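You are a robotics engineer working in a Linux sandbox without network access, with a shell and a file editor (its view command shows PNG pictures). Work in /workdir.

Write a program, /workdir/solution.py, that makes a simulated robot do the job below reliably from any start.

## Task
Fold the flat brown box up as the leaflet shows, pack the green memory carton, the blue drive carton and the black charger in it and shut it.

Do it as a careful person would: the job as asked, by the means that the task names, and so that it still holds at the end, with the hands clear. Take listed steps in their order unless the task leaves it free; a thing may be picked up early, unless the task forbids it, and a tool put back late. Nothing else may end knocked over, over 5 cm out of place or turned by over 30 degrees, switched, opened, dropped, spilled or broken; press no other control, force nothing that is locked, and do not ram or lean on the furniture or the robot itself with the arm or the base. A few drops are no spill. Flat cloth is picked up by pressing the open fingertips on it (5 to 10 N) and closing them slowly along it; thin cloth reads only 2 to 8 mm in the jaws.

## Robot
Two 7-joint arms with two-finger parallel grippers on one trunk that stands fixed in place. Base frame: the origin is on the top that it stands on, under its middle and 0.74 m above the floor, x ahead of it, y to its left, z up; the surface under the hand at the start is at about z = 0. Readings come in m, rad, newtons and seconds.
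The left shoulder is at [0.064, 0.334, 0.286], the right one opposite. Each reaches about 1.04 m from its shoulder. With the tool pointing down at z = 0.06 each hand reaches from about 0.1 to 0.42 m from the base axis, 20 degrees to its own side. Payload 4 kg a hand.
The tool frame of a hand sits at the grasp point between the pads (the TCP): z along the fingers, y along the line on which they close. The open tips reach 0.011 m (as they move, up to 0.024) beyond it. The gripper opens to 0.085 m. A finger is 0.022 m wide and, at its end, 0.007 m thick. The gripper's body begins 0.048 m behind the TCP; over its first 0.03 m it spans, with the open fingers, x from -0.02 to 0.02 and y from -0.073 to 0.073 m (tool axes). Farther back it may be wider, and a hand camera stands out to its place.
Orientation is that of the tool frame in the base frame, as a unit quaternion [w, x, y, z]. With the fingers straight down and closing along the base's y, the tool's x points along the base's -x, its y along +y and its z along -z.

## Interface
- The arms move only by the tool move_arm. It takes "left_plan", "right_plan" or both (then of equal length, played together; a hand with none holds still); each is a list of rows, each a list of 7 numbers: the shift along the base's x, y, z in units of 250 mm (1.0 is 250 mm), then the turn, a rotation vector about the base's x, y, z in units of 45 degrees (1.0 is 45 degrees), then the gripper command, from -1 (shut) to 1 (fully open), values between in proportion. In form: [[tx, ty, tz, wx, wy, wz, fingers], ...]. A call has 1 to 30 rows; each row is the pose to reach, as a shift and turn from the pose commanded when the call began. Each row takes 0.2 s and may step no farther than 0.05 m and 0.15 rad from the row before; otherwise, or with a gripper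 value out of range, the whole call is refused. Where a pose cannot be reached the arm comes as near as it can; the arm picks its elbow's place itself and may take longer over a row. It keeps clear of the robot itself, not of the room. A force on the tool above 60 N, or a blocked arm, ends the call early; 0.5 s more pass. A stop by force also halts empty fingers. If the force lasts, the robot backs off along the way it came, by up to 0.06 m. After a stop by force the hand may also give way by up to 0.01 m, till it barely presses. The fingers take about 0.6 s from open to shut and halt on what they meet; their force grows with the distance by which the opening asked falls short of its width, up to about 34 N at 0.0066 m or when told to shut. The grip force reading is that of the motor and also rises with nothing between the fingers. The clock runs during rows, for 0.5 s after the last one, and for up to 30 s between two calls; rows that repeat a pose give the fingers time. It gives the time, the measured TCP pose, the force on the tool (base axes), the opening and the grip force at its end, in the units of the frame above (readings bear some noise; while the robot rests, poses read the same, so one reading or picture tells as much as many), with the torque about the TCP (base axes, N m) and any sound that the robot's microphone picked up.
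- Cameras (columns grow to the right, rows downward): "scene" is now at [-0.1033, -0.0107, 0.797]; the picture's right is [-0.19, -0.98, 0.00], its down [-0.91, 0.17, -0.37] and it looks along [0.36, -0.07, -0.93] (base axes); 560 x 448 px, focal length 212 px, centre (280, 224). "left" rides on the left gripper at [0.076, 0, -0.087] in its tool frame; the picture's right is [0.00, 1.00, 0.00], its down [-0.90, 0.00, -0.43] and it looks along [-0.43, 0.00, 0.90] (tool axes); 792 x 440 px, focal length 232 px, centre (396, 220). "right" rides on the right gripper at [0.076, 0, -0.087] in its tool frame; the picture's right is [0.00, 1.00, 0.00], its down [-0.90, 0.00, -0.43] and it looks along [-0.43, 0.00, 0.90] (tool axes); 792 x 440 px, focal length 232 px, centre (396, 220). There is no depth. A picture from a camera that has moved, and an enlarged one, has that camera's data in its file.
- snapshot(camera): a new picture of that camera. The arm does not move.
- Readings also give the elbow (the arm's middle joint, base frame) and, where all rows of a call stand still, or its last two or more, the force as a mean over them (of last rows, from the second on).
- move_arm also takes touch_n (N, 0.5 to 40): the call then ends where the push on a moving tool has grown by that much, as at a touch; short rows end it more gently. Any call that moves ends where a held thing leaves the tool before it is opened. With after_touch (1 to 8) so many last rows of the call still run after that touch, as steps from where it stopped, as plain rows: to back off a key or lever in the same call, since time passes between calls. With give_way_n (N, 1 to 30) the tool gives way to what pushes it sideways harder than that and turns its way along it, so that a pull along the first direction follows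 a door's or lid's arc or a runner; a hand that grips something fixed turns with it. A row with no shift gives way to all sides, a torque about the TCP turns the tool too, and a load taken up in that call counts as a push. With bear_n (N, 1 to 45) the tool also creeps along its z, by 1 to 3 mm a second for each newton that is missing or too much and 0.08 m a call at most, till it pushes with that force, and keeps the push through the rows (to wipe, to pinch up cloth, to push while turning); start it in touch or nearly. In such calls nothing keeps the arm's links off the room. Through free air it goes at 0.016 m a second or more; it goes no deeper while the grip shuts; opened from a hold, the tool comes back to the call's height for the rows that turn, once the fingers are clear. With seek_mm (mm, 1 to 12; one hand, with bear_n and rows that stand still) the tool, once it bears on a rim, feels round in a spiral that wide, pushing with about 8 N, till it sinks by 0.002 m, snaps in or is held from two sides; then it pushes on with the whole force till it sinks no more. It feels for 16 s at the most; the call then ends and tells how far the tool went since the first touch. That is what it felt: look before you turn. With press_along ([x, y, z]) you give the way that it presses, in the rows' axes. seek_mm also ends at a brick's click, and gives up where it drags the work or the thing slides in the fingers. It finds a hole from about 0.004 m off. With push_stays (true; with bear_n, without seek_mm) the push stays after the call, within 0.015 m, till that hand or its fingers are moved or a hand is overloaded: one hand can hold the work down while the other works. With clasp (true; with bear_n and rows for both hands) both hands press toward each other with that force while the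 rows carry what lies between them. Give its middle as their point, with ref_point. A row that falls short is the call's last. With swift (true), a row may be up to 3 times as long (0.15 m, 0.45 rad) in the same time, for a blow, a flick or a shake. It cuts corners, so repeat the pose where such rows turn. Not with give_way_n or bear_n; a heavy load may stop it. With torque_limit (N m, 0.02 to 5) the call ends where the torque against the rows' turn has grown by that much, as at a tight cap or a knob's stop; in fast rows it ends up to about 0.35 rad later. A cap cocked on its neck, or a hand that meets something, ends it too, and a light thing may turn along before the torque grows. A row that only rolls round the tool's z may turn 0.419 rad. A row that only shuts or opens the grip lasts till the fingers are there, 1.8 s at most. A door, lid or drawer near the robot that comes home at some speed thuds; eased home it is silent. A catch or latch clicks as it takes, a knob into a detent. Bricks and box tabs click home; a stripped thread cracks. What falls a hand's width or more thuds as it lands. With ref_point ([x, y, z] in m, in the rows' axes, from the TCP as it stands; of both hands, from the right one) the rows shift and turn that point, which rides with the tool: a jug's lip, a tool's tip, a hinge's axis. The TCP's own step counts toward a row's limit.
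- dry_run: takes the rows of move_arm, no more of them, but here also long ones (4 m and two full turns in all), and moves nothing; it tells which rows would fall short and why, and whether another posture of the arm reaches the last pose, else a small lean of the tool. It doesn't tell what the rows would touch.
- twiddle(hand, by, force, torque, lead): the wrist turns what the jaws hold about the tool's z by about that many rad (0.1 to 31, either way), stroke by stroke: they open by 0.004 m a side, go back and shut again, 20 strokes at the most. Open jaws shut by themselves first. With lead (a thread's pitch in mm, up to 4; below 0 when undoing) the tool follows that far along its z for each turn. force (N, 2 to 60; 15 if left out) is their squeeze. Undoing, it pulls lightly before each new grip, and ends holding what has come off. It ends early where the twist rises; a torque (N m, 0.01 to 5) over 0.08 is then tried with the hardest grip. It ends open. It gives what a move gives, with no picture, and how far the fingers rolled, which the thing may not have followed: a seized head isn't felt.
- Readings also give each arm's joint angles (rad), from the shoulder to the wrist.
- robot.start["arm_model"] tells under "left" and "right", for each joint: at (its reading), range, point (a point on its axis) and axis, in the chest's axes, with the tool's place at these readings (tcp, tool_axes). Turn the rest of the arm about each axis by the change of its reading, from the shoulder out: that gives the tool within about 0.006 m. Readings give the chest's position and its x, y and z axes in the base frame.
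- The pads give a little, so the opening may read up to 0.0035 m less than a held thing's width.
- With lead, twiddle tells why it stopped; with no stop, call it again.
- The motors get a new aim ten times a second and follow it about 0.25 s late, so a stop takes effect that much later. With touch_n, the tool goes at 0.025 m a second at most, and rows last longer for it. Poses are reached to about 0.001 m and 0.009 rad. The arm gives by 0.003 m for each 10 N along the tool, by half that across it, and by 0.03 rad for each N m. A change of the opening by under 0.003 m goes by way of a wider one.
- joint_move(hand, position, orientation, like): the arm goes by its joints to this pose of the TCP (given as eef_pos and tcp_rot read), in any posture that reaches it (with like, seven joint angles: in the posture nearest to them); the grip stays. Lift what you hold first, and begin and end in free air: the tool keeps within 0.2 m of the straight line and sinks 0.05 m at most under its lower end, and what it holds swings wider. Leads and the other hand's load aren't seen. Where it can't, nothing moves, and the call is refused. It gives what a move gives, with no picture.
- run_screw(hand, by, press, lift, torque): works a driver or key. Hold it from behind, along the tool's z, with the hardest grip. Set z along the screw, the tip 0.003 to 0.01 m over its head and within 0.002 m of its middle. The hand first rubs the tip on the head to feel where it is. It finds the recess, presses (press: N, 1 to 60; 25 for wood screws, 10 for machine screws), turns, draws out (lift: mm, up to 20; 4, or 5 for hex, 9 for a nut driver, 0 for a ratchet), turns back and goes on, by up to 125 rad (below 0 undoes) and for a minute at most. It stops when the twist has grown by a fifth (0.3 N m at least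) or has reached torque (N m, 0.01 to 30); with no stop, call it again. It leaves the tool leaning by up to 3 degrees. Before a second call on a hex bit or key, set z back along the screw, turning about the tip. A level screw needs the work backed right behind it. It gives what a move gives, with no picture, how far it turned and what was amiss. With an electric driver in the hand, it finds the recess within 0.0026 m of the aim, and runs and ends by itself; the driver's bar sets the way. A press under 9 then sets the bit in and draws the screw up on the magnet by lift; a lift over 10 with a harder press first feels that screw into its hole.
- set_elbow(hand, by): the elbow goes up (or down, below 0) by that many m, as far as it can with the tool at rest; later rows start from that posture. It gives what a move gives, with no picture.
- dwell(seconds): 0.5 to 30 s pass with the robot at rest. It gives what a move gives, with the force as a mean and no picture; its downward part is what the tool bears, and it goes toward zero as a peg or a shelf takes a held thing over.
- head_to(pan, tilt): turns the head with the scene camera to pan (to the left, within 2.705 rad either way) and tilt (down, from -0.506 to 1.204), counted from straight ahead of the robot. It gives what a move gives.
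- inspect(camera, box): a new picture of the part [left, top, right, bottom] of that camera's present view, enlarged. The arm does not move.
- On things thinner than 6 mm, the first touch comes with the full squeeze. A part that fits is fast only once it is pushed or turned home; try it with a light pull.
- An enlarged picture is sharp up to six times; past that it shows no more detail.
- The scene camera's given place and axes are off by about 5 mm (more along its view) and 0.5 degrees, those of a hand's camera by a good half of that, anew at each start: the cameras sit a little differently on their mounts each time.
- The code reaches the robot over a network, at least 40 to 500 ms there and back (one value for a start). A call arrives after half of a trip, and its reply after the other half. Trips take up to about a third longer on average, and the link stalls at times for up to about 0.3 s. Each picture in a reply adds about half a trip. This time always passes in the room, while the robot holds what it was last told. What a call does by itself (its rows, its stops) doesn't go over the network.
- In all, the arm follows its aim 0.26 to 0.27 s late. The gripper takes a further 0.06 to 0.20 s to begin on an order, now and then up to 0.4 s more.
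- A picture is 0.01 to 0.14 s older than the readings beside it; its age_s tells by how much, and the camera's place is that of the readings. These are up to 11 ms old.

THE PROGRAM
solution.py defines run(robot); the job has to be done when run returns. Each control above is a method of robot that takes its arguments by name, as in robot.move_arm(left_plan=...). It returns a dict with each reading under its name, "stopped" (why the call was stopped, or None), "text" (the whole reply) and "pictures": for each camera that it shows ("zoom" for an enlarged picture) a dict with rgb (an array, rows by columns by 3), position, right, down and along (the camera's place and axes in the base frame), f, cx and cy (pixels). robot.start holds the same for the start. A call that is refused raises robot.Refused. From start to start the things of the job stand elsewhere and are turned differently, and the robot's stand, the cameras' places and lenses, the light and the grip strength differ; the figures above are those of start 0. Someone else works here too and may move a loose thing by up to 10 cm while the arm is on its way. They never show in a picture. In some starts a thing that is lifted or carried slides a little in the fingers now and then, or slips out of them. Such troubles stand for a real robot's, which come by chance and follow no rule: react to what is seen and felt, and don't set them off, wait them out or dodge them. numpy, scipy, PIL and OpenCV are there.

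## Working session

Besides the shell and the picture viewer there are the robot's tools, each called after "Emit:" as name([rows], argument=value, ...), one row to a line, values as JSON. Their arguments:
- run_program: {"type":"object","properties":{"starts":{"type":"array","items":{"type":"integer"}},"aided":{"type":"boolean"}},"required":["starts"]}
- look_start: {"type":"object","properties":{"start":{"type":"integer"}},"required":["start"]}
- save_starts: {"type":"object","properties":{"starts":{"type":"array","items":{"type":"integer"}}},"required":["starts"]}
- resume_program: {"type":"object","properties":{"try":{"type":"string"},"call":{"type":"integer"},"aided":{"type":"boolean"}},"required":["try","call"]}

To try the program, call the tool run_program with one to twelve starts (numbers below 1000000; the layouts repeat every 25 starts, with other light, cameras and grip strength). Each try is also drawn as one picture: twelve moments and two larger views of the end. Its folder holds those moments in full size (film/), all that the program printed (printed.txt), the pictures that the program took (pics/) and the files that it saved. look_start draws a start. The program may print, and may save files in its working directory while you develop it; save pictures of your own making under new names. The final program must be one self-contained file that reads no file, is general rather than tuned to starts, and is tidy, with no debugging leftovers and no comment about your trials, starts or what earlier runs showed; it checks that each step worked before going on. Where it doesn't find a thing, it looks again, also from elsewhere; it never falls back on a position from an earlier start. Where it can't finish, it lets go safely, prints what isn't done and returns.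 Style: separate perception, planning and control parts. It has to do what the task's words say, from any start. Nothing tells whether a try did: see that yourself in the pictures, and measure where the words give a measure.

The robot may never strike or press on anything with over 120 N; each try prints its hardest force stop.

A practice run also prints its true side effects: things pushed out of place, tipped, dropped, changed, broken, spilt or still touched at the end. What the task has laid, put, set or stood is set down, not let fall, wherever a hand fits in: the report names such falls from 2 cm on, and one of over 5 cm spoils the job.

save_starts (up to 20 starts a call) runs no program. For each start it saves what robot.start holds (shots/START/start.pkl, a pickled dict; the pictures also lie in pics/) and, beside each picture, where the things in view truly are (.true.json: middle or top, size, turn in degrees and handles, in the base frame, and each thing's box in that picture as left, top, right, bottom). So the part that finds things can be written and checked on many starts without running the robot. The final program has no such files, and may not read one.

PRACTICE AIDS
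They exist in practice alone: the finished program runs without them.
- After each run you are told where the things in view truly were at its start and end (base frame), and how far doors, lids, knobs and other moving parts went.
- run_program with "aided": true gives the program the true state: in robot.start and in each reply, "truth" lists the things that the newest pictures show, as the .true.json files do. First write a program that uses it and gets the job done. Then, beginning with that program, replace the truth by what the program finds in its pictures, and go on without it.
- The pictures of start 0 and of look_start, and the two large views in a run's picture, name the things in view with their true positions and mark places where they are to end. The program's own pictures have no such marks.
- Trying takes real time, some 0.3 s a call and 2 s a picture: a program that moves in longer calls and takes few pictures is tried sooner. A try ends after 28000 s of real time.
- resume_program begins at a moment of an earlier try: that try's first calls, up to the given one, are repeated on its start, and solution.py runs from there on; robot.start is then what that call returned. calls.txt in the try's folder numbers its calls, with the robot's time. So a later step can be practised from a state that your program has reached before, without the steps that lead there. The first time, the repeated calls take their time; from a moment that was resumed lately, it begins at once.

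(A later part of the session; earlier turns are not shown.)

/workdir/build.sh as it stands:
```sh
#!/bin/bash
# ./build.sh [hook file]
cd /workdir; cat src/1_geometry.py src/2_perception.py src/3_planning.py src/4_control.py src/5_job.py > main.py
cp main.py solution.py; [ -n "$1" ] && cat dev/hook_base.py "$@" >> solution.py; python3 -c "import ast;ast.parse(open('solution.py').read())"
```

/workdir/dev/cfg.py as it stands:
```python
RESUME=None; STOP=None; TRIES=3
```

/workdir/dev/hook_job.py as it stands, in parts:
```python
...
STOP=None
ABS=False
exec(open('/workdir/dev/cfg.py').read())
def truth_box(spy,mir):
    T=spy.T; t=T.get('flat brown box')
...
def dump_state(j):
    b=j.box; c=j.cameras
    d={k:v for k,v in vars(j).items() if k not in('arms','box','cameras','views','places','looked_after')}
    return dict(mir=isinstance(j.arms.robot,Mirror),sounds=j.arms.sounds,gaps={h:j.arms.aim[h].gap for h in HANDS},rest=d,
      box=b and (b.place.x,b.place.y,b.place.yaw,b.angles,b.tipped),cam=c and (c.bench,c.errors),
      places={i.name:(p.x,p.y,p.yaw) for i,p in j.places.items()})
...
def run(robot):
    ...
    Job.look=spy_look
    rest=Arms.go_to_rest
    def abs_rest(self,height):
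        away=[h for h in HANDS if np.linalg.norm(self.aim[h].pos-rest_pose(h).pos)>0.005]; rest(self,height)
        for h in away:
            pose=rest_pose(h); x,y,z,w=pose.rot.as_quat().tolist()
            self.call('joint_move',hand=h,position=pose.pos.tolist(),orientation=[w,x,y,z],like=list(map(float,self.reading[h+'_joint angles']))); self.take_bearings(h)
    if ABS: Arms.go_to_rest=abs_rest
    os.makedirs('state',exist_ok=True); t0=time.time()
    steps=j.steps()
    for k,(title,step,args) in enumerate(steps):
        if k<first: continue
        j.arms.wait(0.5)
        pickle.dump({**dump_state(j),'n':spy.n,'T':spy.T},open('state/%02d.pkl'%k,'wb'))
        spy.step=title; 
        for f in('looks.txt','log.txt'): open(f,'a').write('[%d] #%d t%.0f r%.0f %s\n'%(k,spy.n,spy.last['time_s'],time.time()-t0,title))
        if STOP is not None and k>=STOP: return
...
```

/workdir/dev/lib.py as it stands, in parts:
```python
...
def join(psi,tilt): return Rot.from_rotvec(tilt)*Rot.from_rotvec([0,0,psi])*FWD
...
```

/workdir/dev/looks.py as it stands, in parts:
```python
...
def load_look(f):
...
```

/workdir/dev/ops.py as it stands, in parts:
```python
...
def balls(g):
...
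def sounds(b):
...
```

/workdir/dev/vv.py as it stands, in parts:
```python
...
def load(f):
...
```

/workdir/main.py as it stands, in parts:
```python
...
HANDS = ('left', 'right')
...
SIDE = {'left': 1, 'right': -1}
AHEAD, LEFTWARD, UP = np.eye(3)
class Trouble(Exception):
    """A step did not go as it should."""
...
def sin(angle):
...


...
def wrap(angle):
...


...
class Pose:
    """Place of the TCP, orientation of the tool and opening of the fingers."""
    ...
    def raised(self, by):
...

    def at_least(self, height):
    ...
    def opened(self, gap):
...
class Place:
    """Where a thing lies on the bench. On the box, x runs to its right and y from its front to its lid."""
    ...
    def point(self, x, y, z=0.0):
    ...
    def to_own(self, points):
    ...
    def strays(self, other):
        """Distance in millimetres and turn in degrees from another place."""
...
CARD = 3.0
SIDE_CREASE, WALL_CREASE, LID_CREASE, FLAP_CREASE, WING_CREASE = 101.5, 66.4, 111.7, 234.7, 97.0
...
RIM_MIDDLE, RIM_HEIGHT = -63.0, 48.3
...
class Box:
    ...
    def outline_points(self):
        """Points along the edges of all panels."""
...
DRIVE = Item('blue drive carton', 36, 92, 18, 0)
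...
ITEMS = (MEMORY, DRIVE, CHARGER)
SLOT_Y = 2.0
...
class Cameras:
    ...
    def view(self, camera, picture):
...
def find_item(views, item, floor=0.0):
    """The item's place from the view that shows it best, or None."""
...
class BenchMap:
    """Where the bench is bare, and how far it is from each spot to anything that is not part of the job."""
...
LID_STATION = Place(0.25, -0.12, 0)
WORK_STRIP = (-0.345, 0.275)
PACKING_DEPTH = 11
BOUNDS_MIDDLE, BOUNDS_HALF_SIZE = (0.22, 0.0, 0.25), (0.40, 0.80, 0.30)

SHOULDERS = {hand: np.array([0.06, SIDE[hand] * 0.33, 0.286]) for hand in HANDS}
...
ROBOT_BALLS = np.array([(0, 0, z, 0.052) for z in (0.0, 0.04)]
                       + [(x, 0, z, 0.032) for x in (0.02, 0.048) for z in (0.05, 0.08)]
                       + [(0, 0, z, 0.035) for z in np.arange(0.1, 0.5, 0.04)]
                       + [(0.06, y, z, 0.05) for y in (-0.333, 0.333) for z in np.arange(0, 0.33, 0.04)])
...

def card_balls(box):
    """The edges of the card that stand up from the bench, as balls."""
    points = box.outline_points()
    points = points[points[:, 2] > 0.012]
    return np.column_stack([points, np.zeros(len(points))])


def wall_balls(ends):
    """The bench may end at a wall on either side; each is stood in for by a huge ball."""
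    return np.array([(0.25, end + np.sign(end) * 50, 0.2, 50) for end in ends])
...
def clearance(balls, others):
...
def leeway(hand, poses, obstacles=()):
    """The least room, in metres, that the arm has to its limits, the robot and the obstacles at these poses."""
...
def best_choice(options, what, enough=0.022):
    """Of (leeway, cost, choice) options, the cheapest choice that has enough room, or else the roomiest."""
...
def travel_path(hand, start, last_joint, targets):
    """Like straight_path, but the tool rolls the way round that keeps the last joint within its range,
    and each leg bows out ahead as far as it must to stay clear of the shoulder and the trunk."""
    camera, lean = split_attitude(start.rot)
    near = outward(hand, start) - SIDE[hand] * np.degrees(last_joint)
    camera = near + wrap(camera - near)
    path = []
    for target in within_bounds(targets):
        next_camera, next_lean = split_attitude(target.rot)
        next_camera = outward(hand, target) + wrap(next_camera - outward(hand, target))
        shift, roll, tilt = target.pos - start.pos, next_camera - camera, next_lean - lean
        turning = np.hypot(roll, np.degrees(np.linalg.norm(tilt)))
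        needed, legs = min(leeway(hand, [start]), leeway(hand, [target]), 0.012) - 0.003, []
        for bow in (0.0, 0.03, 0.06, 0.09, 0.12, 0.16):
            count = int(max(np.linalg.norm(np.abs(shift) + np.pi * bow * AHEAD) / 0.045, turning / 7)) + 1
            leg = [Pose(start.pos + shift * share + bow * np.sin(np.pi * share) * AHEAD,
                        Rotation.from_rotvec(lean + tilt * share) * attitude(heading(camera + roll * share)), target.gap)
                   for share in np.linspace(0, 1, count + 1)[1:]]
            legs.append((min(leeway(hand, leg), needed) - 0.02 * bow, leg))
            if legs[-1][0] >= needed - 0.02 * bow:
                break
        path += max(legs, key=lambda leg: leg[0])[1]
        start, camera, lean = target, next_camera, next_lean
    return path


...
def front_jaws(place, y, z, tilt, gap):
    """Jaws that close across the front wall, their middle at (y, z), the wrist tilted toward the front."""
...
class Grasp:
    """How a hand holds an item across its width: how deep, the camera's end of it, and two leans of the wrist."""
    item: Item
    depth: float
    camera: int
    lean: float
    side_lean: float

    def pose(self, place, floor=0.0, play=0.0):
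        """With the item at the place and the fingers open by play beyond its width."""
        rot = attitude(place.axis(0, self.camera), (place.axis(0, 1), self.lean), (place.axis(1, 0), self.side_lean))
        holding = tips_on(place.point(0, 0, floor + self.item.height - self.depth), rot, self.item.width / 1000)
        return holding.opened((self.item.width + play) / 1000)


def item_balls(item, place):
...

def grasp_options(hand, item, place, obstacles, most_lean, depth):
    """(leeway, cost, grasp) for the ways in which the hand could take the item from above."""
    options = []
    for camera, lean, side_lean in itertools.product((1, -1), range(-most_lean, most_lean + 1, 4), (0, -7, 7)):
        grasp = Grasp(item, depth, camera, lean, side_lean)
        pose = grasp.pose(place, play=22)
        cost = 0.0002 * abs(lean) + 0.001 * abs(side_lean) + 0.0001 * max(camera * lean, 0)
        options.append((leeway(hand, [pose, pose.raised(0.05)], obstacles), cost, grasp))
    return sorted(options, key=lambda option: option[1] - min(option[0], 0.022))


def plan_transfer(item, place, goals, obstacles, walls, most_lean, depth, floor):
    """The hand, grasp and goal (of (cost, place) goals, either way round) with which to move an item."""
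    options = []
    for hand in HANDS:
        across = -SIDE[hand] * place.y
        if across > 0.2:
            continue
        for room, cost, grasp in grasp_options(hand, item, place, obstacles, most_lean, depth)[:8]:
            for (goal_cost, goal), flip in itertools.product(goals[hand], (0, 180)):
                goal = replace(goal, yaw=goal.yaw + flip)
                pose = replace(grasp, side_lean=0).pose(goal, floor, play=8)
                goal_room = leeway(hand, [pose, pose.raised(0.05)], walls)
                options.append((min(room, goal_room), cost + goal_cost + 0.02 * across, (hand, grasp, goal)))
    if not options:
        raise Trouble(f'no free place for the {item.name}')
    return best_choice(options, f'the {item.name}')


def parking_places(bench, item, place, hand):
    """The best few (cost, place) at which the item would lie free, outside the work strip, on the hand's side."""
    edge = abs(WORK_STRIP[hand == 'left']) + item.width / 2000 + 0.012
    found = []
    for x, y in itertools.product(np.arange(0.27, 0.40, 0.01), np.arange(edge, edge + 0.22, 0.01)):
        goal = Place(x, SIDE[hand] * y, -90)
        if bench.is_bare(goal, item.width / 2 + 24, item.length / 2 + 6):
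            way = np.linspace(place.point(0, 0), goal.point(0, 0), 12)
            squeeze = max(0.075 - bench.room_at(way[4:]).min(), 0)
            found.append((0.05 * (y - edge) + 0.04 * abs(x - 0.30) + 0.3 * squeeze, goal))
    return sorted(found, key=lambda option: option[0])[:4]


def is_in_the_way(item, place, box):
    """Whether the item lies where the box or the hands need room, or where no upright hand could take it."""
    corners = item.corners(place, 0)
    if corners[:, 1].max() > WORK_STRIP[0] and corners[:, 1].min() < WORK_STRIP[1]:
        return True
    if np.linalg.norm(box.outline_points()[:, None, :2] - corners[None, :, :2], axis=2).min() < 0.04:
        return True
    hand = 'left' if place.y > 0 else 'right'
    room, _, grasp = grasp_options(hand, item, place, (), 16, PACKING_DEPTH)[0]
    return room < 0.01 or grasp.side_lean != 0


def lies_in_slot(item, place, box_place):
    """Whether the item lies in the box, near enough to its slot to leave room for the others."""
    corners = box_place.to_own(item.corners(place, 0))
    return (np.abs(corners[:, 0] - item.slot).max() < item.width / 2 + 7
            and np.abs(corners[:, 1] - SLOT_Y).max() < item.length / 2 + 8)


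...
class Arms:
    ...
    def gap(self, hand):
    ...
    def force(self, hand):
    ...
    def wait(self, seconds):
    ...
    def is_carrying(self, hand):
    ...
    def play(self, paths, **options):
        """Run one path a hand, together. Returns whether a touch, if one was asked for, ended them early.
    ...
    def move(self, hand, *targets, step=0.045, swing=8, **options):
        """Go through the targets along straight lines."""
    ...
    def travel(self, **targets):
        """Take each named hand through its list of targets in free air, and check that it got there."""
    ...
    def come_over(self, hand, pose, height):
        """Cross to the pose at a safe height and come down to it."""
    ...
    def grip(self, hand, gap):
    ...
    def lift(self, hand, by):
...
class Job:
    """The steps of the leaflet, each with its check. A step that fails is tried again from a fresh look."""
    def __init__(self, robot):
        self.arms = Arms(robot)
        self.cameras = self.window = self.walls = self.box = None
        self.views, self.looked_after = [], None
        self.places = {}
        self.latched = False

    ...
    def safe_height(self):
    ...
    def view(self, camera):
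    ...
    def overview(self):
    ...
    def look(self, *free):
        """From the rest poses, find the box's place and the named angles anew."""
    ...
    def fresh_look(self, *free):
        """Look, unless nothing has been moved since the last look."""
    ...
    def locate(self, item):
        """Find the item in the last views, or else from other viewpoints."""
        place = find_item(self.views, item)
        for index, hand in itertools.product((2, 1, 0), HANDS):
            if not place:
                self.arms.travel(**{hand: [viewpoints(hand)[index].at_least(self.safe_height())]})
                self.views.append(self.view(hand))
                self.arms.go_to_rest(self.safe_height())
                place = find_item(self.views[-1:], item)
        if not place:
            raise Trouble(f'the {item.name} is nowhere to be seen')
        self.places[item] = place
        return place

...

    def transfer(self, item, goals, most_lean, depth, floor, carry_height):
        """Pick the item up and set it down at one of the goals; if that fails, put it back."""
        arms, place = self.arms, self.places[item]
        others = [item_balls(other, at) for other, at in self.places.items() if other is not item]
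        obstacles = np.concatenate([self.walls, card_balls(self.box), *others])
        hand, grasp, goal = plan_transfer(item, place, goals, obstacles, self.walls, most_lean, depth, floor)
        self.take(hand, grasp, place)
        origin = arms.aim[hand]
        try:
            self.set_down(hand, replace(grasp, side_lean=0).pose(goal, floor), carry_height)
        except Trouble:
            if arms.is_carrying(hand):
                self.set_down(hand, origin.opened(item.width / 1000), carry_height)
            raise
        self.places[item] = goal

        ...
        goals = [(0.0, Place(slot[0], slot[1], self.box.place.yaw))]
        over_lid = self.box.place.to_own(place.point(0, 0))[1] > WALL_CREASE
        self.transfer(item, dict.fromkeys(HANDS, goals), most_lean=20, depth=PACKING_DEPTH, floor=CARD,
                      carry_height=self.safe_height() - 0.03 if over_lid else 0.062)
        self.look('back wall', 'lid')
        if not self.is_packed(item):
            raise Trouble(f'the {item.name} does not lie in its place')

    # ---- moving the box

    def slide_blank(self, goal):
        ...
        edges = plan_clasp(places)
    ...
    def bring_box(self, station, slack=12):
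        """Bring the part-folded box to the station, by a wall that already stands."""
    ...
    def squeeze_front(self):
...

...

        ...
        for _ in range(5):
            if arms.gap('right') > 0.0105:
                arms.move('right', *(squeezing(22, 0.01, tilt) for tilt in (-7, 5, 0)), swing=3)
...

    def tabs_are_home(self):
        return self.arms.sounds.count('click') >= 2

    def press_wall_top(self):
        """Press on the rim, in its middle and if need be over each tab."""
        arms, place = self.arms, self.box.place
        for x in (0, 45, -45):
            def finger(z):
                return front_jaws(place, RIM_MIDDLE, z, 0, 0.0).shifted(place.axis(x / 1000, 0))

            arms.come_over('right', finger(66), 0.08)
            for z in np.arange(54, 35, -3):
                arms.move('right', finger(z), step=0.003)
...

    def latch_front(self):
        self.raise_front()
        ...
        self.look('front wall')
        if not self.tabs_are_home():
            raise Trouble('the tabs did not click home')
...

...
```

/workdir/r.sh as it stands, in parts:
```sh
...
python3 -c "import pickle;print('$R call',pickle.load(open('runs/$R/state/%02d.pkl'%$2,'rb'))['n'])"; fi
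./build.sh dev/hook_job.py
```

```bash
cd /workdir && python3 - <<'E'
p='src/3_planning.py'; s=open(p).read()
a=s.index("def plan_transfer("); b=s.index("def parking_places(")
s=s[:a]+'''def plan_transfer(item, place, obstacles, goals, goal_obstacles, depth, floor):
    """The hand, grasp and goal (of each hand's (cost, place) goals, either way round) with which to move an item."""
    options = []
    for hand in HANDS:
        across = -SIDE[hand] * place.y
        if across > (0.2 if place.x > 0.12 else 0.0):
            continue
        for room, cost, grasp in grasp_options(hand, item, place, obstacles, depth)[:24]:
            for (goal_cost, goal), flip in itertools.product(goals[hand], (0, 180)):
                goal = replace(goal, yaw=goal.yaw + flip)
                pose = replace(grasp, side_lean=0).pose(goal, floor, play=8)
                goal_room = leeway(hand, [pose.raised(by) for by in (0, 0.04, 0.08, 0.12)], goal_obstacles)
                options.append((min(room, goal_room), cost + goal_cost + 0.02 * across, (hand, grasp, goal)))
    if not options:
        raise Trouble(f'no free place for the {item.name}')
    return best_choice(options, f'the {item.name}')


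'''+s[b:]
s=s.replace("def grasp_options(hand, item, place, obstacles, most_lean, depth):","def grasp_options(hand, item, place, obstacles, depth, most_lean=48):")
s=s.replace("grasp_options(hand, item, place, (), 16, PACKING_DEPTH)","grasp_options(hand, item, place, (), PACKING_DEPTH, most_lean=16)")
open(p,'w').write(s)
E
./build.sh; cat > /tmp/mc.py <<'E'
import sys; sys.path.insert(0,'/workdir')
from main import *
import pickle,json,glob,time
rng=np.random.default_rng(0)
bad=0;n=0
for s in range(25):
    r=pickle.load(open(f'shots/{s}/start.pkl','rb')); T={t['name']:t for f in glob.glob(f'shots/{s}/pics/*.true.json') for t in json.load(open(f))['things']}
    sg=-1 if s in (0,1,5,8,11,18,20) else 1
    print(s,'box',T['flat brown box']['centre'][:2],T['flat brown box']['yaw'],*[(it.name[:3],T[it.name]['centre'][:2],T[it.name]['yaw']) for it in ITEMS if it.name in T])
E
python3 /tmp/mc.py | tr -d "',()"
```

```text
0 box [0.151 -0.158] -84.0 gre [0.135 0.138] 39.0 blu [0.324 0.077] -166.0 bla [0.165 -0.354] -40.0
1 box [0.088 0.159] -88.0 blu [0.221 0.392] -35.0 bla [0.221 -0.043] -50.0
2 box [0.181 0.152] 93.0 gre [0.194 -0.069] 22.0 blu [0.041 -0.128] -160.0 bla [0.224 0.357] -81.0
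3 box [0.271 -0.031] 80.0 gre [0.016 -0.199] -125.0 blu [0.168 -0.406] -4.0 bla [0.204 0.31] 174.0
4 box [0.233 -0.025] 65.0 gre [0.158 -0.255] 99.0 blu [0.012 -0.2] -10.0 bla [0.285 0.199] 32.0
5 box [0.161 -0.072] -106.0 gre [0.093 0.216] -78.0 blu [0.215 0.265] 70.0 bla [0.239 -0.31] 141.0
6 box [0.219 -0.014] 76.0 gre [0.204 -0.401] 138.0 blu [0.183 -0.249] -77.0 bla [0.228 0.185] 45.0
7 box [0.209 0.06] 96.0 gre [0.183 -0.207] -156.0 blu [0.061 -0.209] -80.0 bla [0.19 0.451] -146.0
8 box [0.146 -0.141] -87.0 gre [0.13 0.224] -96.0 blu [0.181 0.129] 79.0 bla [0.203 -0.407] 162.0
9 box [0.218 0.041] 63.0 gre [0.198 -0.202] 48.0 blu [0.079 -0.191] -17.0 bla [0.229 0.443] -45.0
10 box [0.187 -0.035] 119.0 gre [0.323 -0.254] -123.0 blu [0.181 -0.281] 126.0 bla [0.18 0.222] -168.0
11 box [0.129 -0.001] -89.0 gre [0.195 0.257] 5.0 blu [0.322 0.243] 108.0 bla [0.229 -0.298] -104.0
12 box [0.213 0.012] 103.0 gre [0.285 -0.315] -96.0 blu [-0.006 -0.224] -120.0 bla [0.321 0.246] 25.0
13 box [0.218 0.1] 119.0 gre [0.207 -0.195] -79.0 blu [0.007 -0.196] 171.0 bla [0.209 0.35] 156.0
14 box [0.272 -0.079] 107.0 gre [0.312 -0.386] -157.0 blu [0.193 -0.363] -112.0 bla [0.165 0.221] -81.0
15 box [0.277 -0.064] 74.0 gre [0.294 -0.274] 73.0 blu [0.194 -0.353] 105.0 bla [0.104 0.192] -105.0
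16 box [0.248 -0.078] 62.0 gre [0.166 -0.291] -49.0 blu [0.009 -0.194] -44.0 bla [0.197 0.227] 13.0
17 box [0.207 0.038] 69.0 gre [0.157 -0.302] -159.0 blu [0.088 -0.147] -3.0 bla [0.227 0.266] -150.0
18 box [0.156 -0.06] -95.0 gre [0.163 0.216] 134.0 blu [0.175 0.363] 102.0 bla [0.169 -0.266] -64.0
19 box [0.146 0.041] 89.0 gre [0.097 -0.185] 50.0 blu [0.257 -0.29] 169.0 bla [0.191 0.255] -80.0
20 box [0.142 0.035] -89.0 gre [0.276 0.434] 126.0 blu [0.285 0.317] 18.0 bla [0.027 -0.154] -66.0
21 box [0.226 -0.075] 86.0 gre [0.286 -0.289] 174.0 blu [0.186 -0.314] 177.0 bla [0.243 0.182] -90.0
22 box [0.211 0.015] 73.0 gre [0.271 -0.278] 142.0 blu [0.16 -0.238] -175.0 bla [0.145 0.209] 90.0
23 box [0.21 -0.06] 79.0 gre [0.32 -0.363] 100.0 blu [0.106 -0.227] -110.0 bla [0.153 0.234] 75.0
24 box [0.23 -0.005] 66.0 gre [0.208 -0.256] -42.0 blu [0.041 -0.156] -31.0 bla [0.178 0.257] -73.0
```

```bash
cd /workdir && cat > /tmp/mc.py <<'E'
import sys; sys.path.insert(0,'/workdir')
from main import *
it=DRIVE
ys=np.arange(-0.08,-0.56,-0.04)
print('x\\y  ',' '.join('%6.2f'%y for y in ys))
for x in np.arange(0.22,-0.12,-0.04):
    row=[]
    for y in ys:
        c=''
        for yaw in (0,30,60,90,120,150):
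            pl=Place(x,y,yaw)
            if clearance(item_balls(it,pl),ROBOT_BALLS)<0.0: c+=' '; continue
            room,_,g=grasp_options('right',it,pl,(),14)[0]
            c+='.' if room>0.012 else 'o' if room>-0.004 else 'X'
        row.append(c)
    print('%5.2f'%x,'|'.join(row))
E
time python3 /tmp/mc.py
```

```text
x\y    -0.08  -0.12  -0.16  -0.20  -0.24  -0.28  -0.32  -0.36  -0.40  -0.44  -0.48  -0.52
 0.22 ......|......|......|......|......|......|......|......|......|......|......|......
 0.18 ......|......|......|......|......|......|......|......|......|......|......|......
 0.14 ......|......|......|......|......|.oo...|XX    |o   oX|.....o|......|......|......
 0.10 .....o|......|......|.o....|.Xo...|      |      |      |   oXo|......|......|......
 0.06 o..oXX|Xo....|oo....|.o....| .oXo.|      |      |      |      |...o..|......|......
 0.02    XX |ooo..o|o.....|o.....|X...o.|      |      |      | oXo  |......|......|......
-0.02   XX  |..o...|.....o|......|o.....|o...oo|X    X|oXo   |.o....|......|......|......
-0.06 .Xo...|......|......|......|......|......|......|......|......|......|......|......
-0.10 ......|......|......|......|......|......|......|......|......|......|......|......
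real	1m43.376s
user	1m42.159s
sys	0m0.113s
```

```bash
cd /workdir && python3 - <<'E'
p='src/3_planning.py'; s=open(p).read()
s=s.replace('''    """The edges of the card that stand up from the bench, as balls."""
    points = box.outline_points()
    points = points[points[:, 2] > 0.012]
''','''    """The edges of the card that stand up from the bench, as balls.

    A hand that works in the tray passes closer to the side walls than balls can tell, so these are then left out.
    """
    points = box.outline_points()
    x, _, z = box.place.to_own(points).T
    points = points[(z > 12) & ~(in_tray & (np.abs(x) > 90) & (z < RIM_HEIGHT + 6))]
''').replace("def card_balls(box):","def card_balls(box, in_tray):")
s=s.replace('''        for bow in (0.0, 0.03, 0.06, 0.09, 0.12, 0.16):
            count = int(max(np.linalg.norm(np.abs(shift) + np.pi * bow * AHEAD) / 0.045, turning / 7)) + 1
            leg = [Pose(start.pos + shift * share + bow * np.sin(np.pi * share) * AHEAD,
''','''        for bow, way in [(0.0, AHEAD), *itertools.product((0.03, 0.06, 0.09, 0.12, 0.16), (AHEAD, LEFTWARD, -LEFTWARD))]:
            count = int(max(np.linalg.norm(np.abs(shift) + np.pi * bow * np.abs(way)) / 0.045, turning / 7)) + 1
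            leg = [Pose(start.pos + shift * share + bow * np.sin(np.pi * share) * way,
''').replace("and each leg bows out ahead as far as it must","and each leg bows out as far as it must")
s=s.replace('''    depth: float
    camera: int
    lean: float
    side_lean: float

    def pose(self, place, floor=0.0, play=0.0):''','''    depth: float
    camera: int
    lean: float
    side_lean: float

    def pose(self, place, floor, play):''')
a=s.index("def grasp_options("); b=s.index("def parking_places(")
s=s[:a]+'''def grasp_options(hand, item, place, obstacles, depth, most_lean=48):
    """(leeway, cost, grasp) for the ways in which the hand could take the item from above, the best first."""
    options = []
    for camera, lean, side_lean in itertools.product((1, -1), range(-most_lean, most_lean + 1, 4), (0, -7, 7)):
        grasp = Grasp(item, depth, camera, lean, side_lean)
        pose = grasp.pose(place, 0, BENCH_PLAY)
        cost = 0.0002 * abs(lean) + 0.001 * abs(side_lean) + 0.0001 * max(camera * lean, 0)
        options.append((leeway(hand, [pose, pose.raised(0.05)], obstacles), cost, grasp))
    return sorted(options, key=lambda option: option[1] - min(option[0], 0.022))


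def plan_transfer(item, place, obstacles, goals, goal_obstacles, depth):
    """The hand, grasp and goal (of each hand's (cost, place) goals, either way round) with which to move an item."""
    options = []
    for hand in HANDS:
        across = -SIDE[hand] * place.y
        if across > (0.2 if place.x > 0.12 else 0.0):
            continue
        for room, cost, grasp in grasp_options(hand, item, place, obstacles, depth)[:24]:
            for (goal_cost, goal), flip in itertools.product(goals[hand], (0, 180)):
                goal = replace(goal, yaw=goal.yaw + flip)
                pose = replace(grasp, side_lean=0).pose(goal, 0, RELEASE_PLAY)
                goal_room = leeway(hand, [pose.raised(by) for by in (0, 0.04, 0.08, 0.12)], goal_obstacles)
                options.append((min(room, goal_room), cost + goal_cost + 0.02 * across, (hand, grasp, goal)))
    if not options:
        raise Trouble(f'no free place for the {item.name}')
    return best_choice(options, f'the {item.name}')


'''+s[b:]
s=s.replace("PACKING_DEPTH = 11\n","PACKING_DEPTH = 11\nBENCH_PLAY, TRAY_PLAY, RELEASE_PLAY = 22, 12, 9\n")
s=s.replace('''def lies_in_slot(''','''def lies_in_tray(place, box_place):
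    x, y, _ = box_place.to_own(place.point(0, 0))
    return abs(x) < SIDE_CREASE and abs(y) < WALL_CREASE


def lies_in_slot(''')
open(p,'w').write(s)

p='src/5_job.py'; s=open(p).read()
a=s.index("    def transfer(self"); b=s.index("    # ---- moving the box")
s=s[:a]+'''    def floor_at(self, place):
        return CARD if lies_in_tray(place, self.box.place) else 0.0

    def plan_move(self, item, goals, depth):
        """The hand, grasp and goal with which to take the item from where it was seen to one of the goals."""
        def fixed(in_tray):
            return np.concatenate([self.walls, card_balls(self.box, in_tray)])

        place = self.places[item]
        in_tray = lies_in_tray(place, self.box.place)
        others = [item_balls(other, at) for other, at in self.places.items() if other is not item and not in_tray]
        return plan_transfer(item, place, np.concatenate([fixed(in_tray), *others]), goals, fixed(True), depth)

    def transfer(self, hand, grasp, goal, carry_height):
        """Pick an item up and set it down at the goal; if that fails, put it back."""
        arms, item = self.arms, grasp.item
        self.take(hand, grasp, self.places[item])
        self.unsettled.add(item)
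        origin = arms.aim[hand]
        try:
            self.set_down(hand, replace(grasp, side_lean=0).pose(goal, self.floor_at(goal), 0), carry_height)
        except Trouble:
            if arms.is_carrying(hand):
                self.set_down(hand, origin.opened(item.width / 1000), carry_height)
            raise
        self.unsettled.remove(item)
        self.places[item] = goal

    def take(self, hand, grasp, place):
        """Look at the item from close by, and grip it."""
        arms, item, floor = self.arms, grasp.item, self.floor_at(place)
        arms.come_over(hand, grasp.pose(place, floor, 36).raised(0.06), self.safe_height())
        seen = find_item([self.view(hand)], item, floor)
        if seen:
            seen = replace(seen, yaw=place.yaw + wrap(2 * (seen.yaw - place.yaw)) / 2)
        if not seen or seen.strays(place)[0] > 12 or seen.strays(place)[1] > 10:
            raise Trouble(f'the {item.name} is not where it was')
        around = grasp.pose(seen, floor, TRAY_PLAY if floor else BENCH_PLAY)
        arms.move(hand, around.raised(0.045 if floor else grasp.depth / 1000 + 0.012))
        if arms.move(hand, around, step=0.005, touch_n=5):
            raise Trouble(f'the fingers came down on something by the {item.name}')
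        arms.grip(hand, 0.0)
        if abs(1000 * arms.gap(hand) - item.width + 1.5) > 4:
            raise Trouble(f'the {item.name} is not square in the fingers')

    def set_down(self, hand, pose, height):
        """Carry the held item over the pose, lower it till it touches, and let it go."""
        arms, holding = self.arms, pose.opened(0.0)
        arms.travel(**{hand: [arms.aim[hand].at_least(pose.pos[2] + height), holding.raised(height),
                              holding.raised(min(height, 0.058))]})
        if not arms.is_carrying(hand):
            raise Trouble('the item has slipped out of the fingers')
        arms.move(hand, holding.raised(-0.006), step=0.005, touch_n=3)
        if arms.aim[hand].pos[2] > pose.pos[2] + 0.016:
            raise Trouble('the item came down on something')
        arms.grip(hand, pose.gap + RELEASE_PLAY / 1000)
        arms.lift(hand, 0.06)

    def park(self, item):
        bench = BenchMap(self.views, self.box, self.places, item)
        goals = {hand: parking_places(bench, item, self.places[item], hand) for hand in HANDS}
        self.transfer(*self.plan_move(item, goals, depth=item.height - 4), carry_height=0.04)

    def clear_the_way(self):
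        """Park every item that lies where the box or the hands will need room."""
        for _ in range(2 * len(ITEMS)):
            self.fresh_look()
            blocking = [item for item in ITEMS
                        if item not in self.packed and is_in_the_way(item, self.locate(item), self.box)]
            if not blocking:
                return
            self.park(max(blocking, key=lambda item: self.places[item].x + 0.5 * abs(self.places[item].y)))
        raise Trouble('items still lie in the way')

    def is_in_slot(self, item):
        """Goes by the view from above where it can: from the sides, the walls hide a part of the item."""
        seen = find_item(self.views[:1], item, CARD) or find_item(self.views[1:], item, CARD)
        return bool(seen) and lies_in_slot(item, seen, self.box.place)

    def pack(self, item):
        """Set the item down in its slot. One that has only fallen there is taken up and set down properly."""
        self.fresh_look('back wall', 'lid')
        if item in self.unsettled or not self.is_in_slot(item):
            self.bring_box(LID_STATION, slack=40)
            place = self.locate(item)
            slot = self.box.place.point(item.slot, SLOT_Y)
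            goals = dict.fromkeys(HANDS, [(0.0, Place(slot[0], slot[1], self.box.place.yaw))])
            try:
                plan = self.plan_move(item, goals, PACKING_DEPTH)
            except Trouble:
                self.park(item)
                raise
            over_lid = self.box.place.to_own(place.point(0, 0))[1] > WALL_CREASE
            self.transfer(*plan, carry_height=self.safe_height() - 0.03 if over_lid else 0.062)
            self.look('back wall', 'lid')
            if not self.is_in_slot(item):
                raise Trouble(f'the {item.name} does not lie in its place')
        self.packed.add(item)

'''+s[b:]
s=s.replace("        self.places = {}\n","        self.places, self.packed, self.unsettled = {}, set(), set()\n")
s=s.replace('''        place = find_item(self.views, item)
        for index''','''        place = find_item(self.views[:1], item, CARD)
        if not place or not lies_in_tray(place, self.box.place):
            place = find_item(self.views, item)
        for index''')
s=s.replace("if arms.gap('right') > 0.0105:","if arms.gap('right') > 0.0099:")
a=s.index("    def tabs_are_home("); b=s.index("    def latch_front(")
s=s[:a]+'''    def press_wall_top(self):
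        arms, place = self.arms, self.box.place
        arms.come_over('right', front_jaws(place, RIM_MIDDLE, 66, 0, 0.0), 0.08)
        for z in np.arange(50, 31, -2):
            if arms.force('right')[2] < 31:
                arms.move('right', front_jaws(place, RIM_MIDDLE, z, 0, 0.0), step=0.003)
        arms.lift('right', 0.04)

'''+s[b:]
s=s.replace("if not self.tabs_are_home():","if self.arms.sounds.count('click') < 2:")
open(p,'w').write(s)

p='dev/hook_job.py'; s=open(p).read()
s=s.replace("not in('arms','box','cameras','views','places','looked_after')","not in('arms','box','cameras','views','places','looked_after','packed','unsettled')")
s=s.replace("    os.makedirs('state'","""    sd=Job.set_down; dropped=set(); rng=np.random.default_rng(int(1e6*abs(spy.start['left_eef_pos'][1]))+int(1e6*abs(spy.start['right_eef_pos'][0])))
    def drop(self,hand,pose,height):
        if DROP and spy.step[:4]=='pack' and spy.step not in dropped and rng.random()<DROP:
            dropped.add(spy.step); a=self.arms; h=pose.opened(0.0); top=a.aim[hand].at_least(pose.pos[2]+height)
            path=travel_path(hand,a.aim[hand],a.reading[hand+'_joint angles'][6],[top,h.raised(height)])
            near=[k for k,q in enumerate(path) if np.linalg.norm(q.pos[:2]-pose.pos[:2])<(0.27 if height>0.1 else 0.12)]
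            k=rng.choice(near); a.play({hand:path[:k+1]}); at=np.round(self.box.place.to_own(a.aim[hand].pos)); a.grip(hand,pose.gap+0.012); a.wait(1.5); self.overview()
            t=spy.T[spy.step[9:]]; c=np.array(t['centre'])*(1,-1 if isinstance(a.robot,Mirror) else 1,1)
            print('DROP',spy.step[9:14],at,'->',np.round(self.box.place.to_own(c)),t['yaw'],t.get('tilt'),'#%d'%spy.n)
            raise Trouble('forced')
        return sd(self,hand,pose,height)
    Job.set_down=drop
    os.makedirs('state'""")
s=s.replace("ABS=False\n","ABS=False\nDROP=0\n")
open(p,'w').write(s)
E
./r.sh - 0 None 4; echo "DROP=0.6" >> dev/cfg.py; grep -n "play=\|most_lean" main.py; cat > /tmp/d.py <<'E'
import sys; sys.path.insert(0,'/workdir/dev')
from looks import *
class A: pass
for f in ('runs/062_start109/v/0394.look','runs/062_start20/v/0422.look','runs/062_start102/v/0049.look'):
    V,P,b,free,tb,T,st=load_look(f); j=Job.__new__(Job); j.views=V; j.box=b; j.walls=st['rest']['walls']; j.places={}
    for it in ITEMS: j.locate(it)
    for it in ITEMS:
        t0=time.time()
        if '102' in f:
            bench=BenchMap(V,b,j.places,it); goals={h:parking_places(bench,it,j.places[it],h) for h in HANDS}
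        else:
            slot=b.place.point(it.slot,SLOT_Y); goals=dict.fromkeys(HANDS,[(0.0,Place(slot[0],slot[1],b.place.yaw))])
        h,g,goal=j.plan_move(it,goals,11); print(f[9:18],it.name[:5],j.is_in_slot(it),h,g.camera,g.lean,g.side_lean,np.round([goal.x,goal.y,goal.yaw],2),'%.1fs'%(time.time()-t0))
E
python3 /tmp/d.py
```

```text
1039:def grasp_options(hand, item, place, obstacles, depth, most_lean=48):
1042:    for camera, lean, side_lean in itertools.product((1, -1), range(-most_lean, most_lean + 1, 4), (0, -7, 7)):
1089:    room, _, grasp = grasp_options(hand, item, place, (), PACKING_DEPTH, most_lean=16)[0]
start109/ green True right 1 4 0 [ 0.2  -0.11 -0.15] 1.1s
start109/ blue  True right 1 0 0 [ 0.26 -0.11 -0.15] 1.2s
start109/ black False left 1 12 0 [ 3.1000e-01 -1.1000e-01  1.7985e+02] 0.9s
start20/v green True right 1 4 0 [ 0.2  -0.11  0.03] 1.2s
start20/v blue  True right 1 0 0 [ 0.25 -0.11  0.03] 1.1s
start20/v black True right 1 0 0 [ 0.31 -0.11  0.03] 1.4s
start102/ green False right -1 -4 0 [ 0.29 -0.4  90.  ] 1.2s
start102/ blue  False right 1 4 -7 [  0.31  -0.47 -90.  ] 1.2s
start102/ black False left 1 8 0 [  0.28   0.38 -90.  ] 1.3s
```

Emit:
run_program(starts=[102,110,111,112,113,114,115,116,117,118], aided=true)

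```text
start 102: the program ran to its end; ended at 710 s after 395 calls; force stops 0; side effects: none; picture: runs/063_start102/film.png
truly, at the start (base frame, m): flat brown box middle [0.181, 0.152, 0.002], turned 93.0 degrees; green memory carton middle [0.194, -0.069, 0.009], turned 22.0 degrees; flat brown box inside top [0.179, 0.151, 0.003], turned 93.0 degrees; blue drive carton middle [0.041, -0.128, 0.009], turned -160.0 degrees; black charger middle [0.224, 0.357, 0.012], turned -81.0 degrees; flat brown box left front ear middle [0.278, 0.032, 0.002], turned to -0.0 degrees (shut 90.0, open 0.0); flat brown box inner wall middle [0.321, 0.158, 0.002], turned to 0.0 degrees (shut 90.0, open 0.0); flat brown box wall top middle [0.296, 0.157, 0.002], turned to -0.0 degrees (shut 90.0, open 0.0); flat brown box front wall middle [0.27, 0.156, 0.002], turned to -0.0 degrees (shut 90.0, open 0.0); flat brown box left side middle [0.187, 0.028, 0.002], turned to 0.0 degrees (shut 90.0, open 0.0); flat brown box left back ear middle [0.098, 0.023, 0.002], turned to 0.0 degrees (shut 90.0, open 0.0); flat brown box right front ear middle [0.266, 0.28, 0.002], turned to -0.0 degrees (shut 90.0, open 0.0); flat brown box back wall middle [0.092, 0.147, 0.002], turned to -0.0 degrees (shut 90.0, open 0.0)
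truly, at the end (base frame, m): flat brown box middle [0.243, -0.039, 0.002], turned 0.0 degrees; green memory carton middle [0.301, -0.377, 0.009], turned -90.0 degrees; flat brown box inside top [0.243, -0.037, 0.003], turned 0.0 degrees; blue drive carton middle [0.301, -0.444, 0.009], turned 90.0 degrees; black charger middle [0.285, 0.378, 0.012], turned -89.0 degrees; flat brown box lid flap middle [0.244, 0.214, 0.002], turned to -0.0 degrees (shut 90.0, open 0.0); flat brown box wall top middle [0.243, -0.133, 0.041], turned to 33.8 degrees (shut 90.0, open 0.0); flat brown box right front ear middle [0.32, -0.106, 0.028], turned to 82.8 degrees (shut 90.0, open 0.0); flat brown box right lid wing middle [0.358, 0.137, 0.002], turned to 0.0 degrees (shut 90.0, open 0.0); flat brown box inner wall middle [0.243, -0.113, 0.052], turned to 72.5 degrees (shut 90.0, open 0.0); flat brown box front wall middle [0.243, -0.119, 0.019], turned to 52.2 degrees (shut 90.0, open 0.0); flat brown box lid middle [0.244, 0.135, 0.002], turned to -0.1 degrees (shut 90.0, open 0.0); flat brown box right side middle [0.348, -0.039, 0.024], turned to 81.0 degrees (shut 90.0, open 0.0); flat brown box right back ear middle [0.323, 0.027, 0.028], turned to 83.6 degrees (shut 90.0, open 0.0); flat brown box left front ear middle [0.166, -0.103, 0.028], turned to 87.0 degrees (shut 90.0, open 0.0); screw rack middle [0.19, -0.455, 0.007], turned 90.0 degrees
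truly, parts that move: flat brown box left front ear turns from 90 (shut) to 0 (open) degrees: -0 at the start, -4.3 to 149.1 on the way, 87 at the end; flat brown box inner wall turns from 90 (shut) to 0 (open) degrees: 0 at the start, -0.1 to 123.9 on the way, 72.5 at the end; flat brown box wall top turns from 90 (shut) to 0 (open) degrees: -0 at the start, -0 to 60 on the way, 33.8 at the end; flat brown box front wall turns from 90 (shut) to 0 (open) degrees: -0 at the start, -0.2 to 92 on the way, 52.2 at the end; flat brown box left side turns from 90 (shut) to 0 (open) degrees: 0 at the start, 0 to 136.5 on the way, 81.3 at the end; flat brown box left back ear turns from 90 (shut) to 0 (open) degrees: 0 at the start, -4.3 to 149.5 on the way, 83.2 at the end; flat brown box right front ear turns from 90 (shut) to 0 (open) degrees: -0 at the start, -3.1 to 145.9 on the way, 82.8 at the end; flat brown box back wall turns from 90 (shut) to 0 (open) degrees: -0 at the start, -0.3 to 1.7 on the way, 0.1 at the end
roll the inner wall over and latch it: the tabs did not click home
roll the inner wall over and latch it: the tabs did not click home
roll the inner wall over and latch it: the tabs did not click home
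roll the inner wall over and latch it: the tabs did not click home
FAILED at 10

start 110: the program ran to its end; ended at 929 s after 459 calls; force stops 0; side effects: none; picture: runs/063_start110/film.png
truly, at the start (base frame, m): flat brown box middle [0.187, -0.035, 0.002], turned 119.0 degrees; green memory carton middle [0.322, -0.254, 0.009], turned -123.0 degrees; flat brown box inside top [0.186, -0.036, 0.003], turned 119.0 degrees; blue drive carton middle [0.181, -0.281, 0.009], turned 126.0 degrees; black charger middle [0.18, 0.222, 0.012], turned -168.0 degrees; flat brown box inner wall middle [0.31, 0.032, 0.002], turned to 0.0 degrees (shut 90.0, open 0.0); flat brown box left front ear middle [0.327, -0.1, 0.002], turned to -0.0 degrees (shut 90.0, open 0.0); flat brown box wall top middle [0.288, 0.02, 0.002], turned to -0.0 degrees (shut 90.0, open 0.0); screw rack middle [0.24, -0.605, 0.007], turned 90.0 degrees; flat brown box front wall middle [0.265, 0.008, 0.002], turned to -0.0 degrees (shut 90.0, open 0.0); small screwdriver middle [0.119, -0.589, 0.076], turned 90.0 degrees
truly, at the end (base frame, m): flat brown box middle [0.336, 0.258, 0.01], turned 25.0 degrees; green memory carton middle [0.281, 0.239, 0.02], turned 25.0 degrees; flat brown box inside top [0.335, 0.259, 0.011], turned 25.0 degrees; blue drive carton middle [0.332, 0.264, 0.02], turned -156.0 degrees; black charger middle [0.299, 0.448, 0.015], turned 90.0 degrees; flat brown box wall top middle [0.36, 0.206, 0.063], turned to 89.5 degrees (shut 90.0, open 0.0); flat brown box inner wall middle [0.36, 0.207, 0.04], turned to 89.5 degrees (shut 90.0, open 0.0); flat brown box front wall middle [0.363, 0.2, 0.041], turned to 89.3 degrees (shut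 90.0, open 0.0); flat brown box right side middle [0.427, 0.303, 0.032], turned to 90.2 degrees (shut 90.0, open 0.0); flat brown box right back ear middle [0.377, 0.35, 0.024], turned to 87.7 degrees (shut 90.0, open 0.0); flat brown box left side middle [0.242, 0.218, 0.032], turned to 89.1 degrees (shut 90.0, open 0.0); flat brown box left back ear middle [0.239, 0.286, 0.024], turned to 87.4 degrees (shut 90.0, open 0.0); flat brown box back wall middle [0.299, 0.338, 0.002], turned to 8.4 degrees (shut 90.0, open 0.0); flat brown box right lid wing middle [0.353, 0.459, 0.018], turned to 78.6 degrees (shut 90.0, open 0.0); flat brown box lid middle [0.264, 0.414, 0.002], turned to -1.4 degrees (shut 90.0, open 0.0); flat brown box left lid wing middle [0.174, 0.376, 0.019], turned to 90.0 degrees (shut 90.0, open 0.0)
truly, parts that move: flat brown box inner wall turns from 90 (shut) to 0 (open) degrees: 0 at the start, -6.1 to 107.2 on the way, 89.5 at the end; flat brown box left front ear turns from 90 (shut) to 0 (open) degrees: -0 at the start, -9.2 to 146.8 on the way, 89.6 at the end; flat brown box wall top turns from 90 (shut) to 0 (open) degrees: -0 at the start, -0 to 98.8 on the way, 89.5 at the end; flat brown box front wall turns from 90 (shut) to 0 (open) degrees: -0 at the start, -0.2 to 90.8 on the way, 89.3 at the end; flat brown box left side turns from 90 (shut) to 0 (open) degrees: 0 at the start, 0 to 138.9 on the way, 89.1 at the end; flat brown box left back ear turns from 90 (shut) to 0 (open) degrees: 0 at the start, -9.2 to 151.6 on the way, 87.4 at the end; flat brown box right front ear turns from 90 (shut) to 0 (open) degrees: -0 at the start, -3.8 to 146.1 on the way, 89.6 at the end; flat brown box left lid wing turns from 90 (shut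) to 0 (open) degrees: 0 at the start, 0 to 153 on the way, 90 at the end
fold the right lid wing: the right lid wing stands at 3 degrees
DROP black [ 52. 132. 203.] -> [ 56. 131.  15.] -143.0 0 #424
pack the black charger: forced
pack the black charger: no way to reach the black charger
pack the black charger: no free place for the black charger
pack the black charger: no free place for the black charger
FAILED at 18

start 111: the program ran to its end; ended at 968 s after 444 calls; force stops 0; side effects: green memory carton was let fall 4 cm into its place; picture: runs/063_start111/film.png
truly, at the start (base frame, m): flat brown box middle [0.129, -0.001, 0.002], turned -89.0 degrees; green memory carton middle [0.195, 0.257, 0.009], turned 5.0 degrees; flat brown box inside top [0.13, -0.001, 0.003], turned -89.0 degrees; blue drive carton middle [0.322, 0.243, 0.009], turned 108.0 degrees; black charger middle [0.229, -0.298, 0.012], turned -104.0 degrees; leaflet middle [0.531, -0.038, 0.133], turned -89.0 degrees; flat brown box lid flap middle [0.382, 0.001, 0.002], turned to 0.0 degrees (shut 90.0, open 0.0); flat brown box right lid wing middle [0.306, -0.114, 0.002], turned to 0.0 degrees (shut 90.0, open 0.0); duct tape middle [0.53, 0.41, 0.024], turned -90.0 degrees; flat brown box lid middle [0.302, 0.0, 0.002], turned to -0.0 degrees (shut 90.0, open 0.0); small screwdriver middle [0.231, 0.539, 0.076], turned -90.0 degrees; flat brown box right back ear middle [0.219, -0.125, 0.002], turned to 0.0 degrees (shut 90.0, open 0.0); rubber stamp middle [0.56, -0.35, 0.039], turned -110.0 degrees; flat brown box back wall middle [0.218, -0.001, 0.002], turned to -0.0 degrees (shut 90.0, open 0.0); flat brown box left lid wing middle [0.304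, 0.114, 0.002], turned to 0.0 degrees (shut 90.0, open 0.0); screwdriver stand middle [0.23, 0.54, 0.023], turned -90.0 degrees
truly, at the end (base frame, m): flat brown box middle [0.253, 0.116, 0.002], turned 180.0 degrees; green memory carton middle [0.253, 0.225, 0.032], turned 31.0 degrees; flat brown box inside top [0.253, 0.115, 0.003], turned 180.0 degrees; blue drive carton middle [0.301, 0.373, 0.009], turned 90.0 degrees; black charger middle [0.299, -0.308, 0.012], turned -90.0 degrees; flat brown box left front ear middle [0.326, 0.18, 0.024], turned to 89.6 degrees (shut 90.0, open 0.0); flat brown box wall top middle [0.253, 0.18, 0.047], turned to 89.6 degrees (shut 90.0, open 0.0); flat brown box front wall middle [0.253, 0.183, 0.024], turned to 89.4 degrees (shut 90.0, open 0.0); flat brown box inner wall middle [0.253, 0.176, 0.025], turned to 89.5 degrees (shut 90.0, open 0.0); flat brown box lid flap middle [0.252, -0.076, 0.125], turned to 65.5 degrees (shut 90.0, open 0.0); flat brown box left side middle [0.354, 0.116, 0.024], turned to 90.2 degrees (shut 90.0, open 0.0); flat brown box left lid wing middle [0.349, -0.025, 0.084], turned to 91.2 degrees (shut 90.0, open 0.0); rubber stamp middle [0.56, -0.35, 0.039], turned -110.0 degrees; flat brown box left back ear middle [0.328, 0.052, 0.024], turned to 88.1 degrees (shut 90.0, open 0.0); duct tape middle [0.53, 0.41, 0.024], turned -90.0 degrees; flat brown box lid middle [0.252, -0.033, 0.069], turned to -0.1 degrees (shut 90.0, open 0.0)
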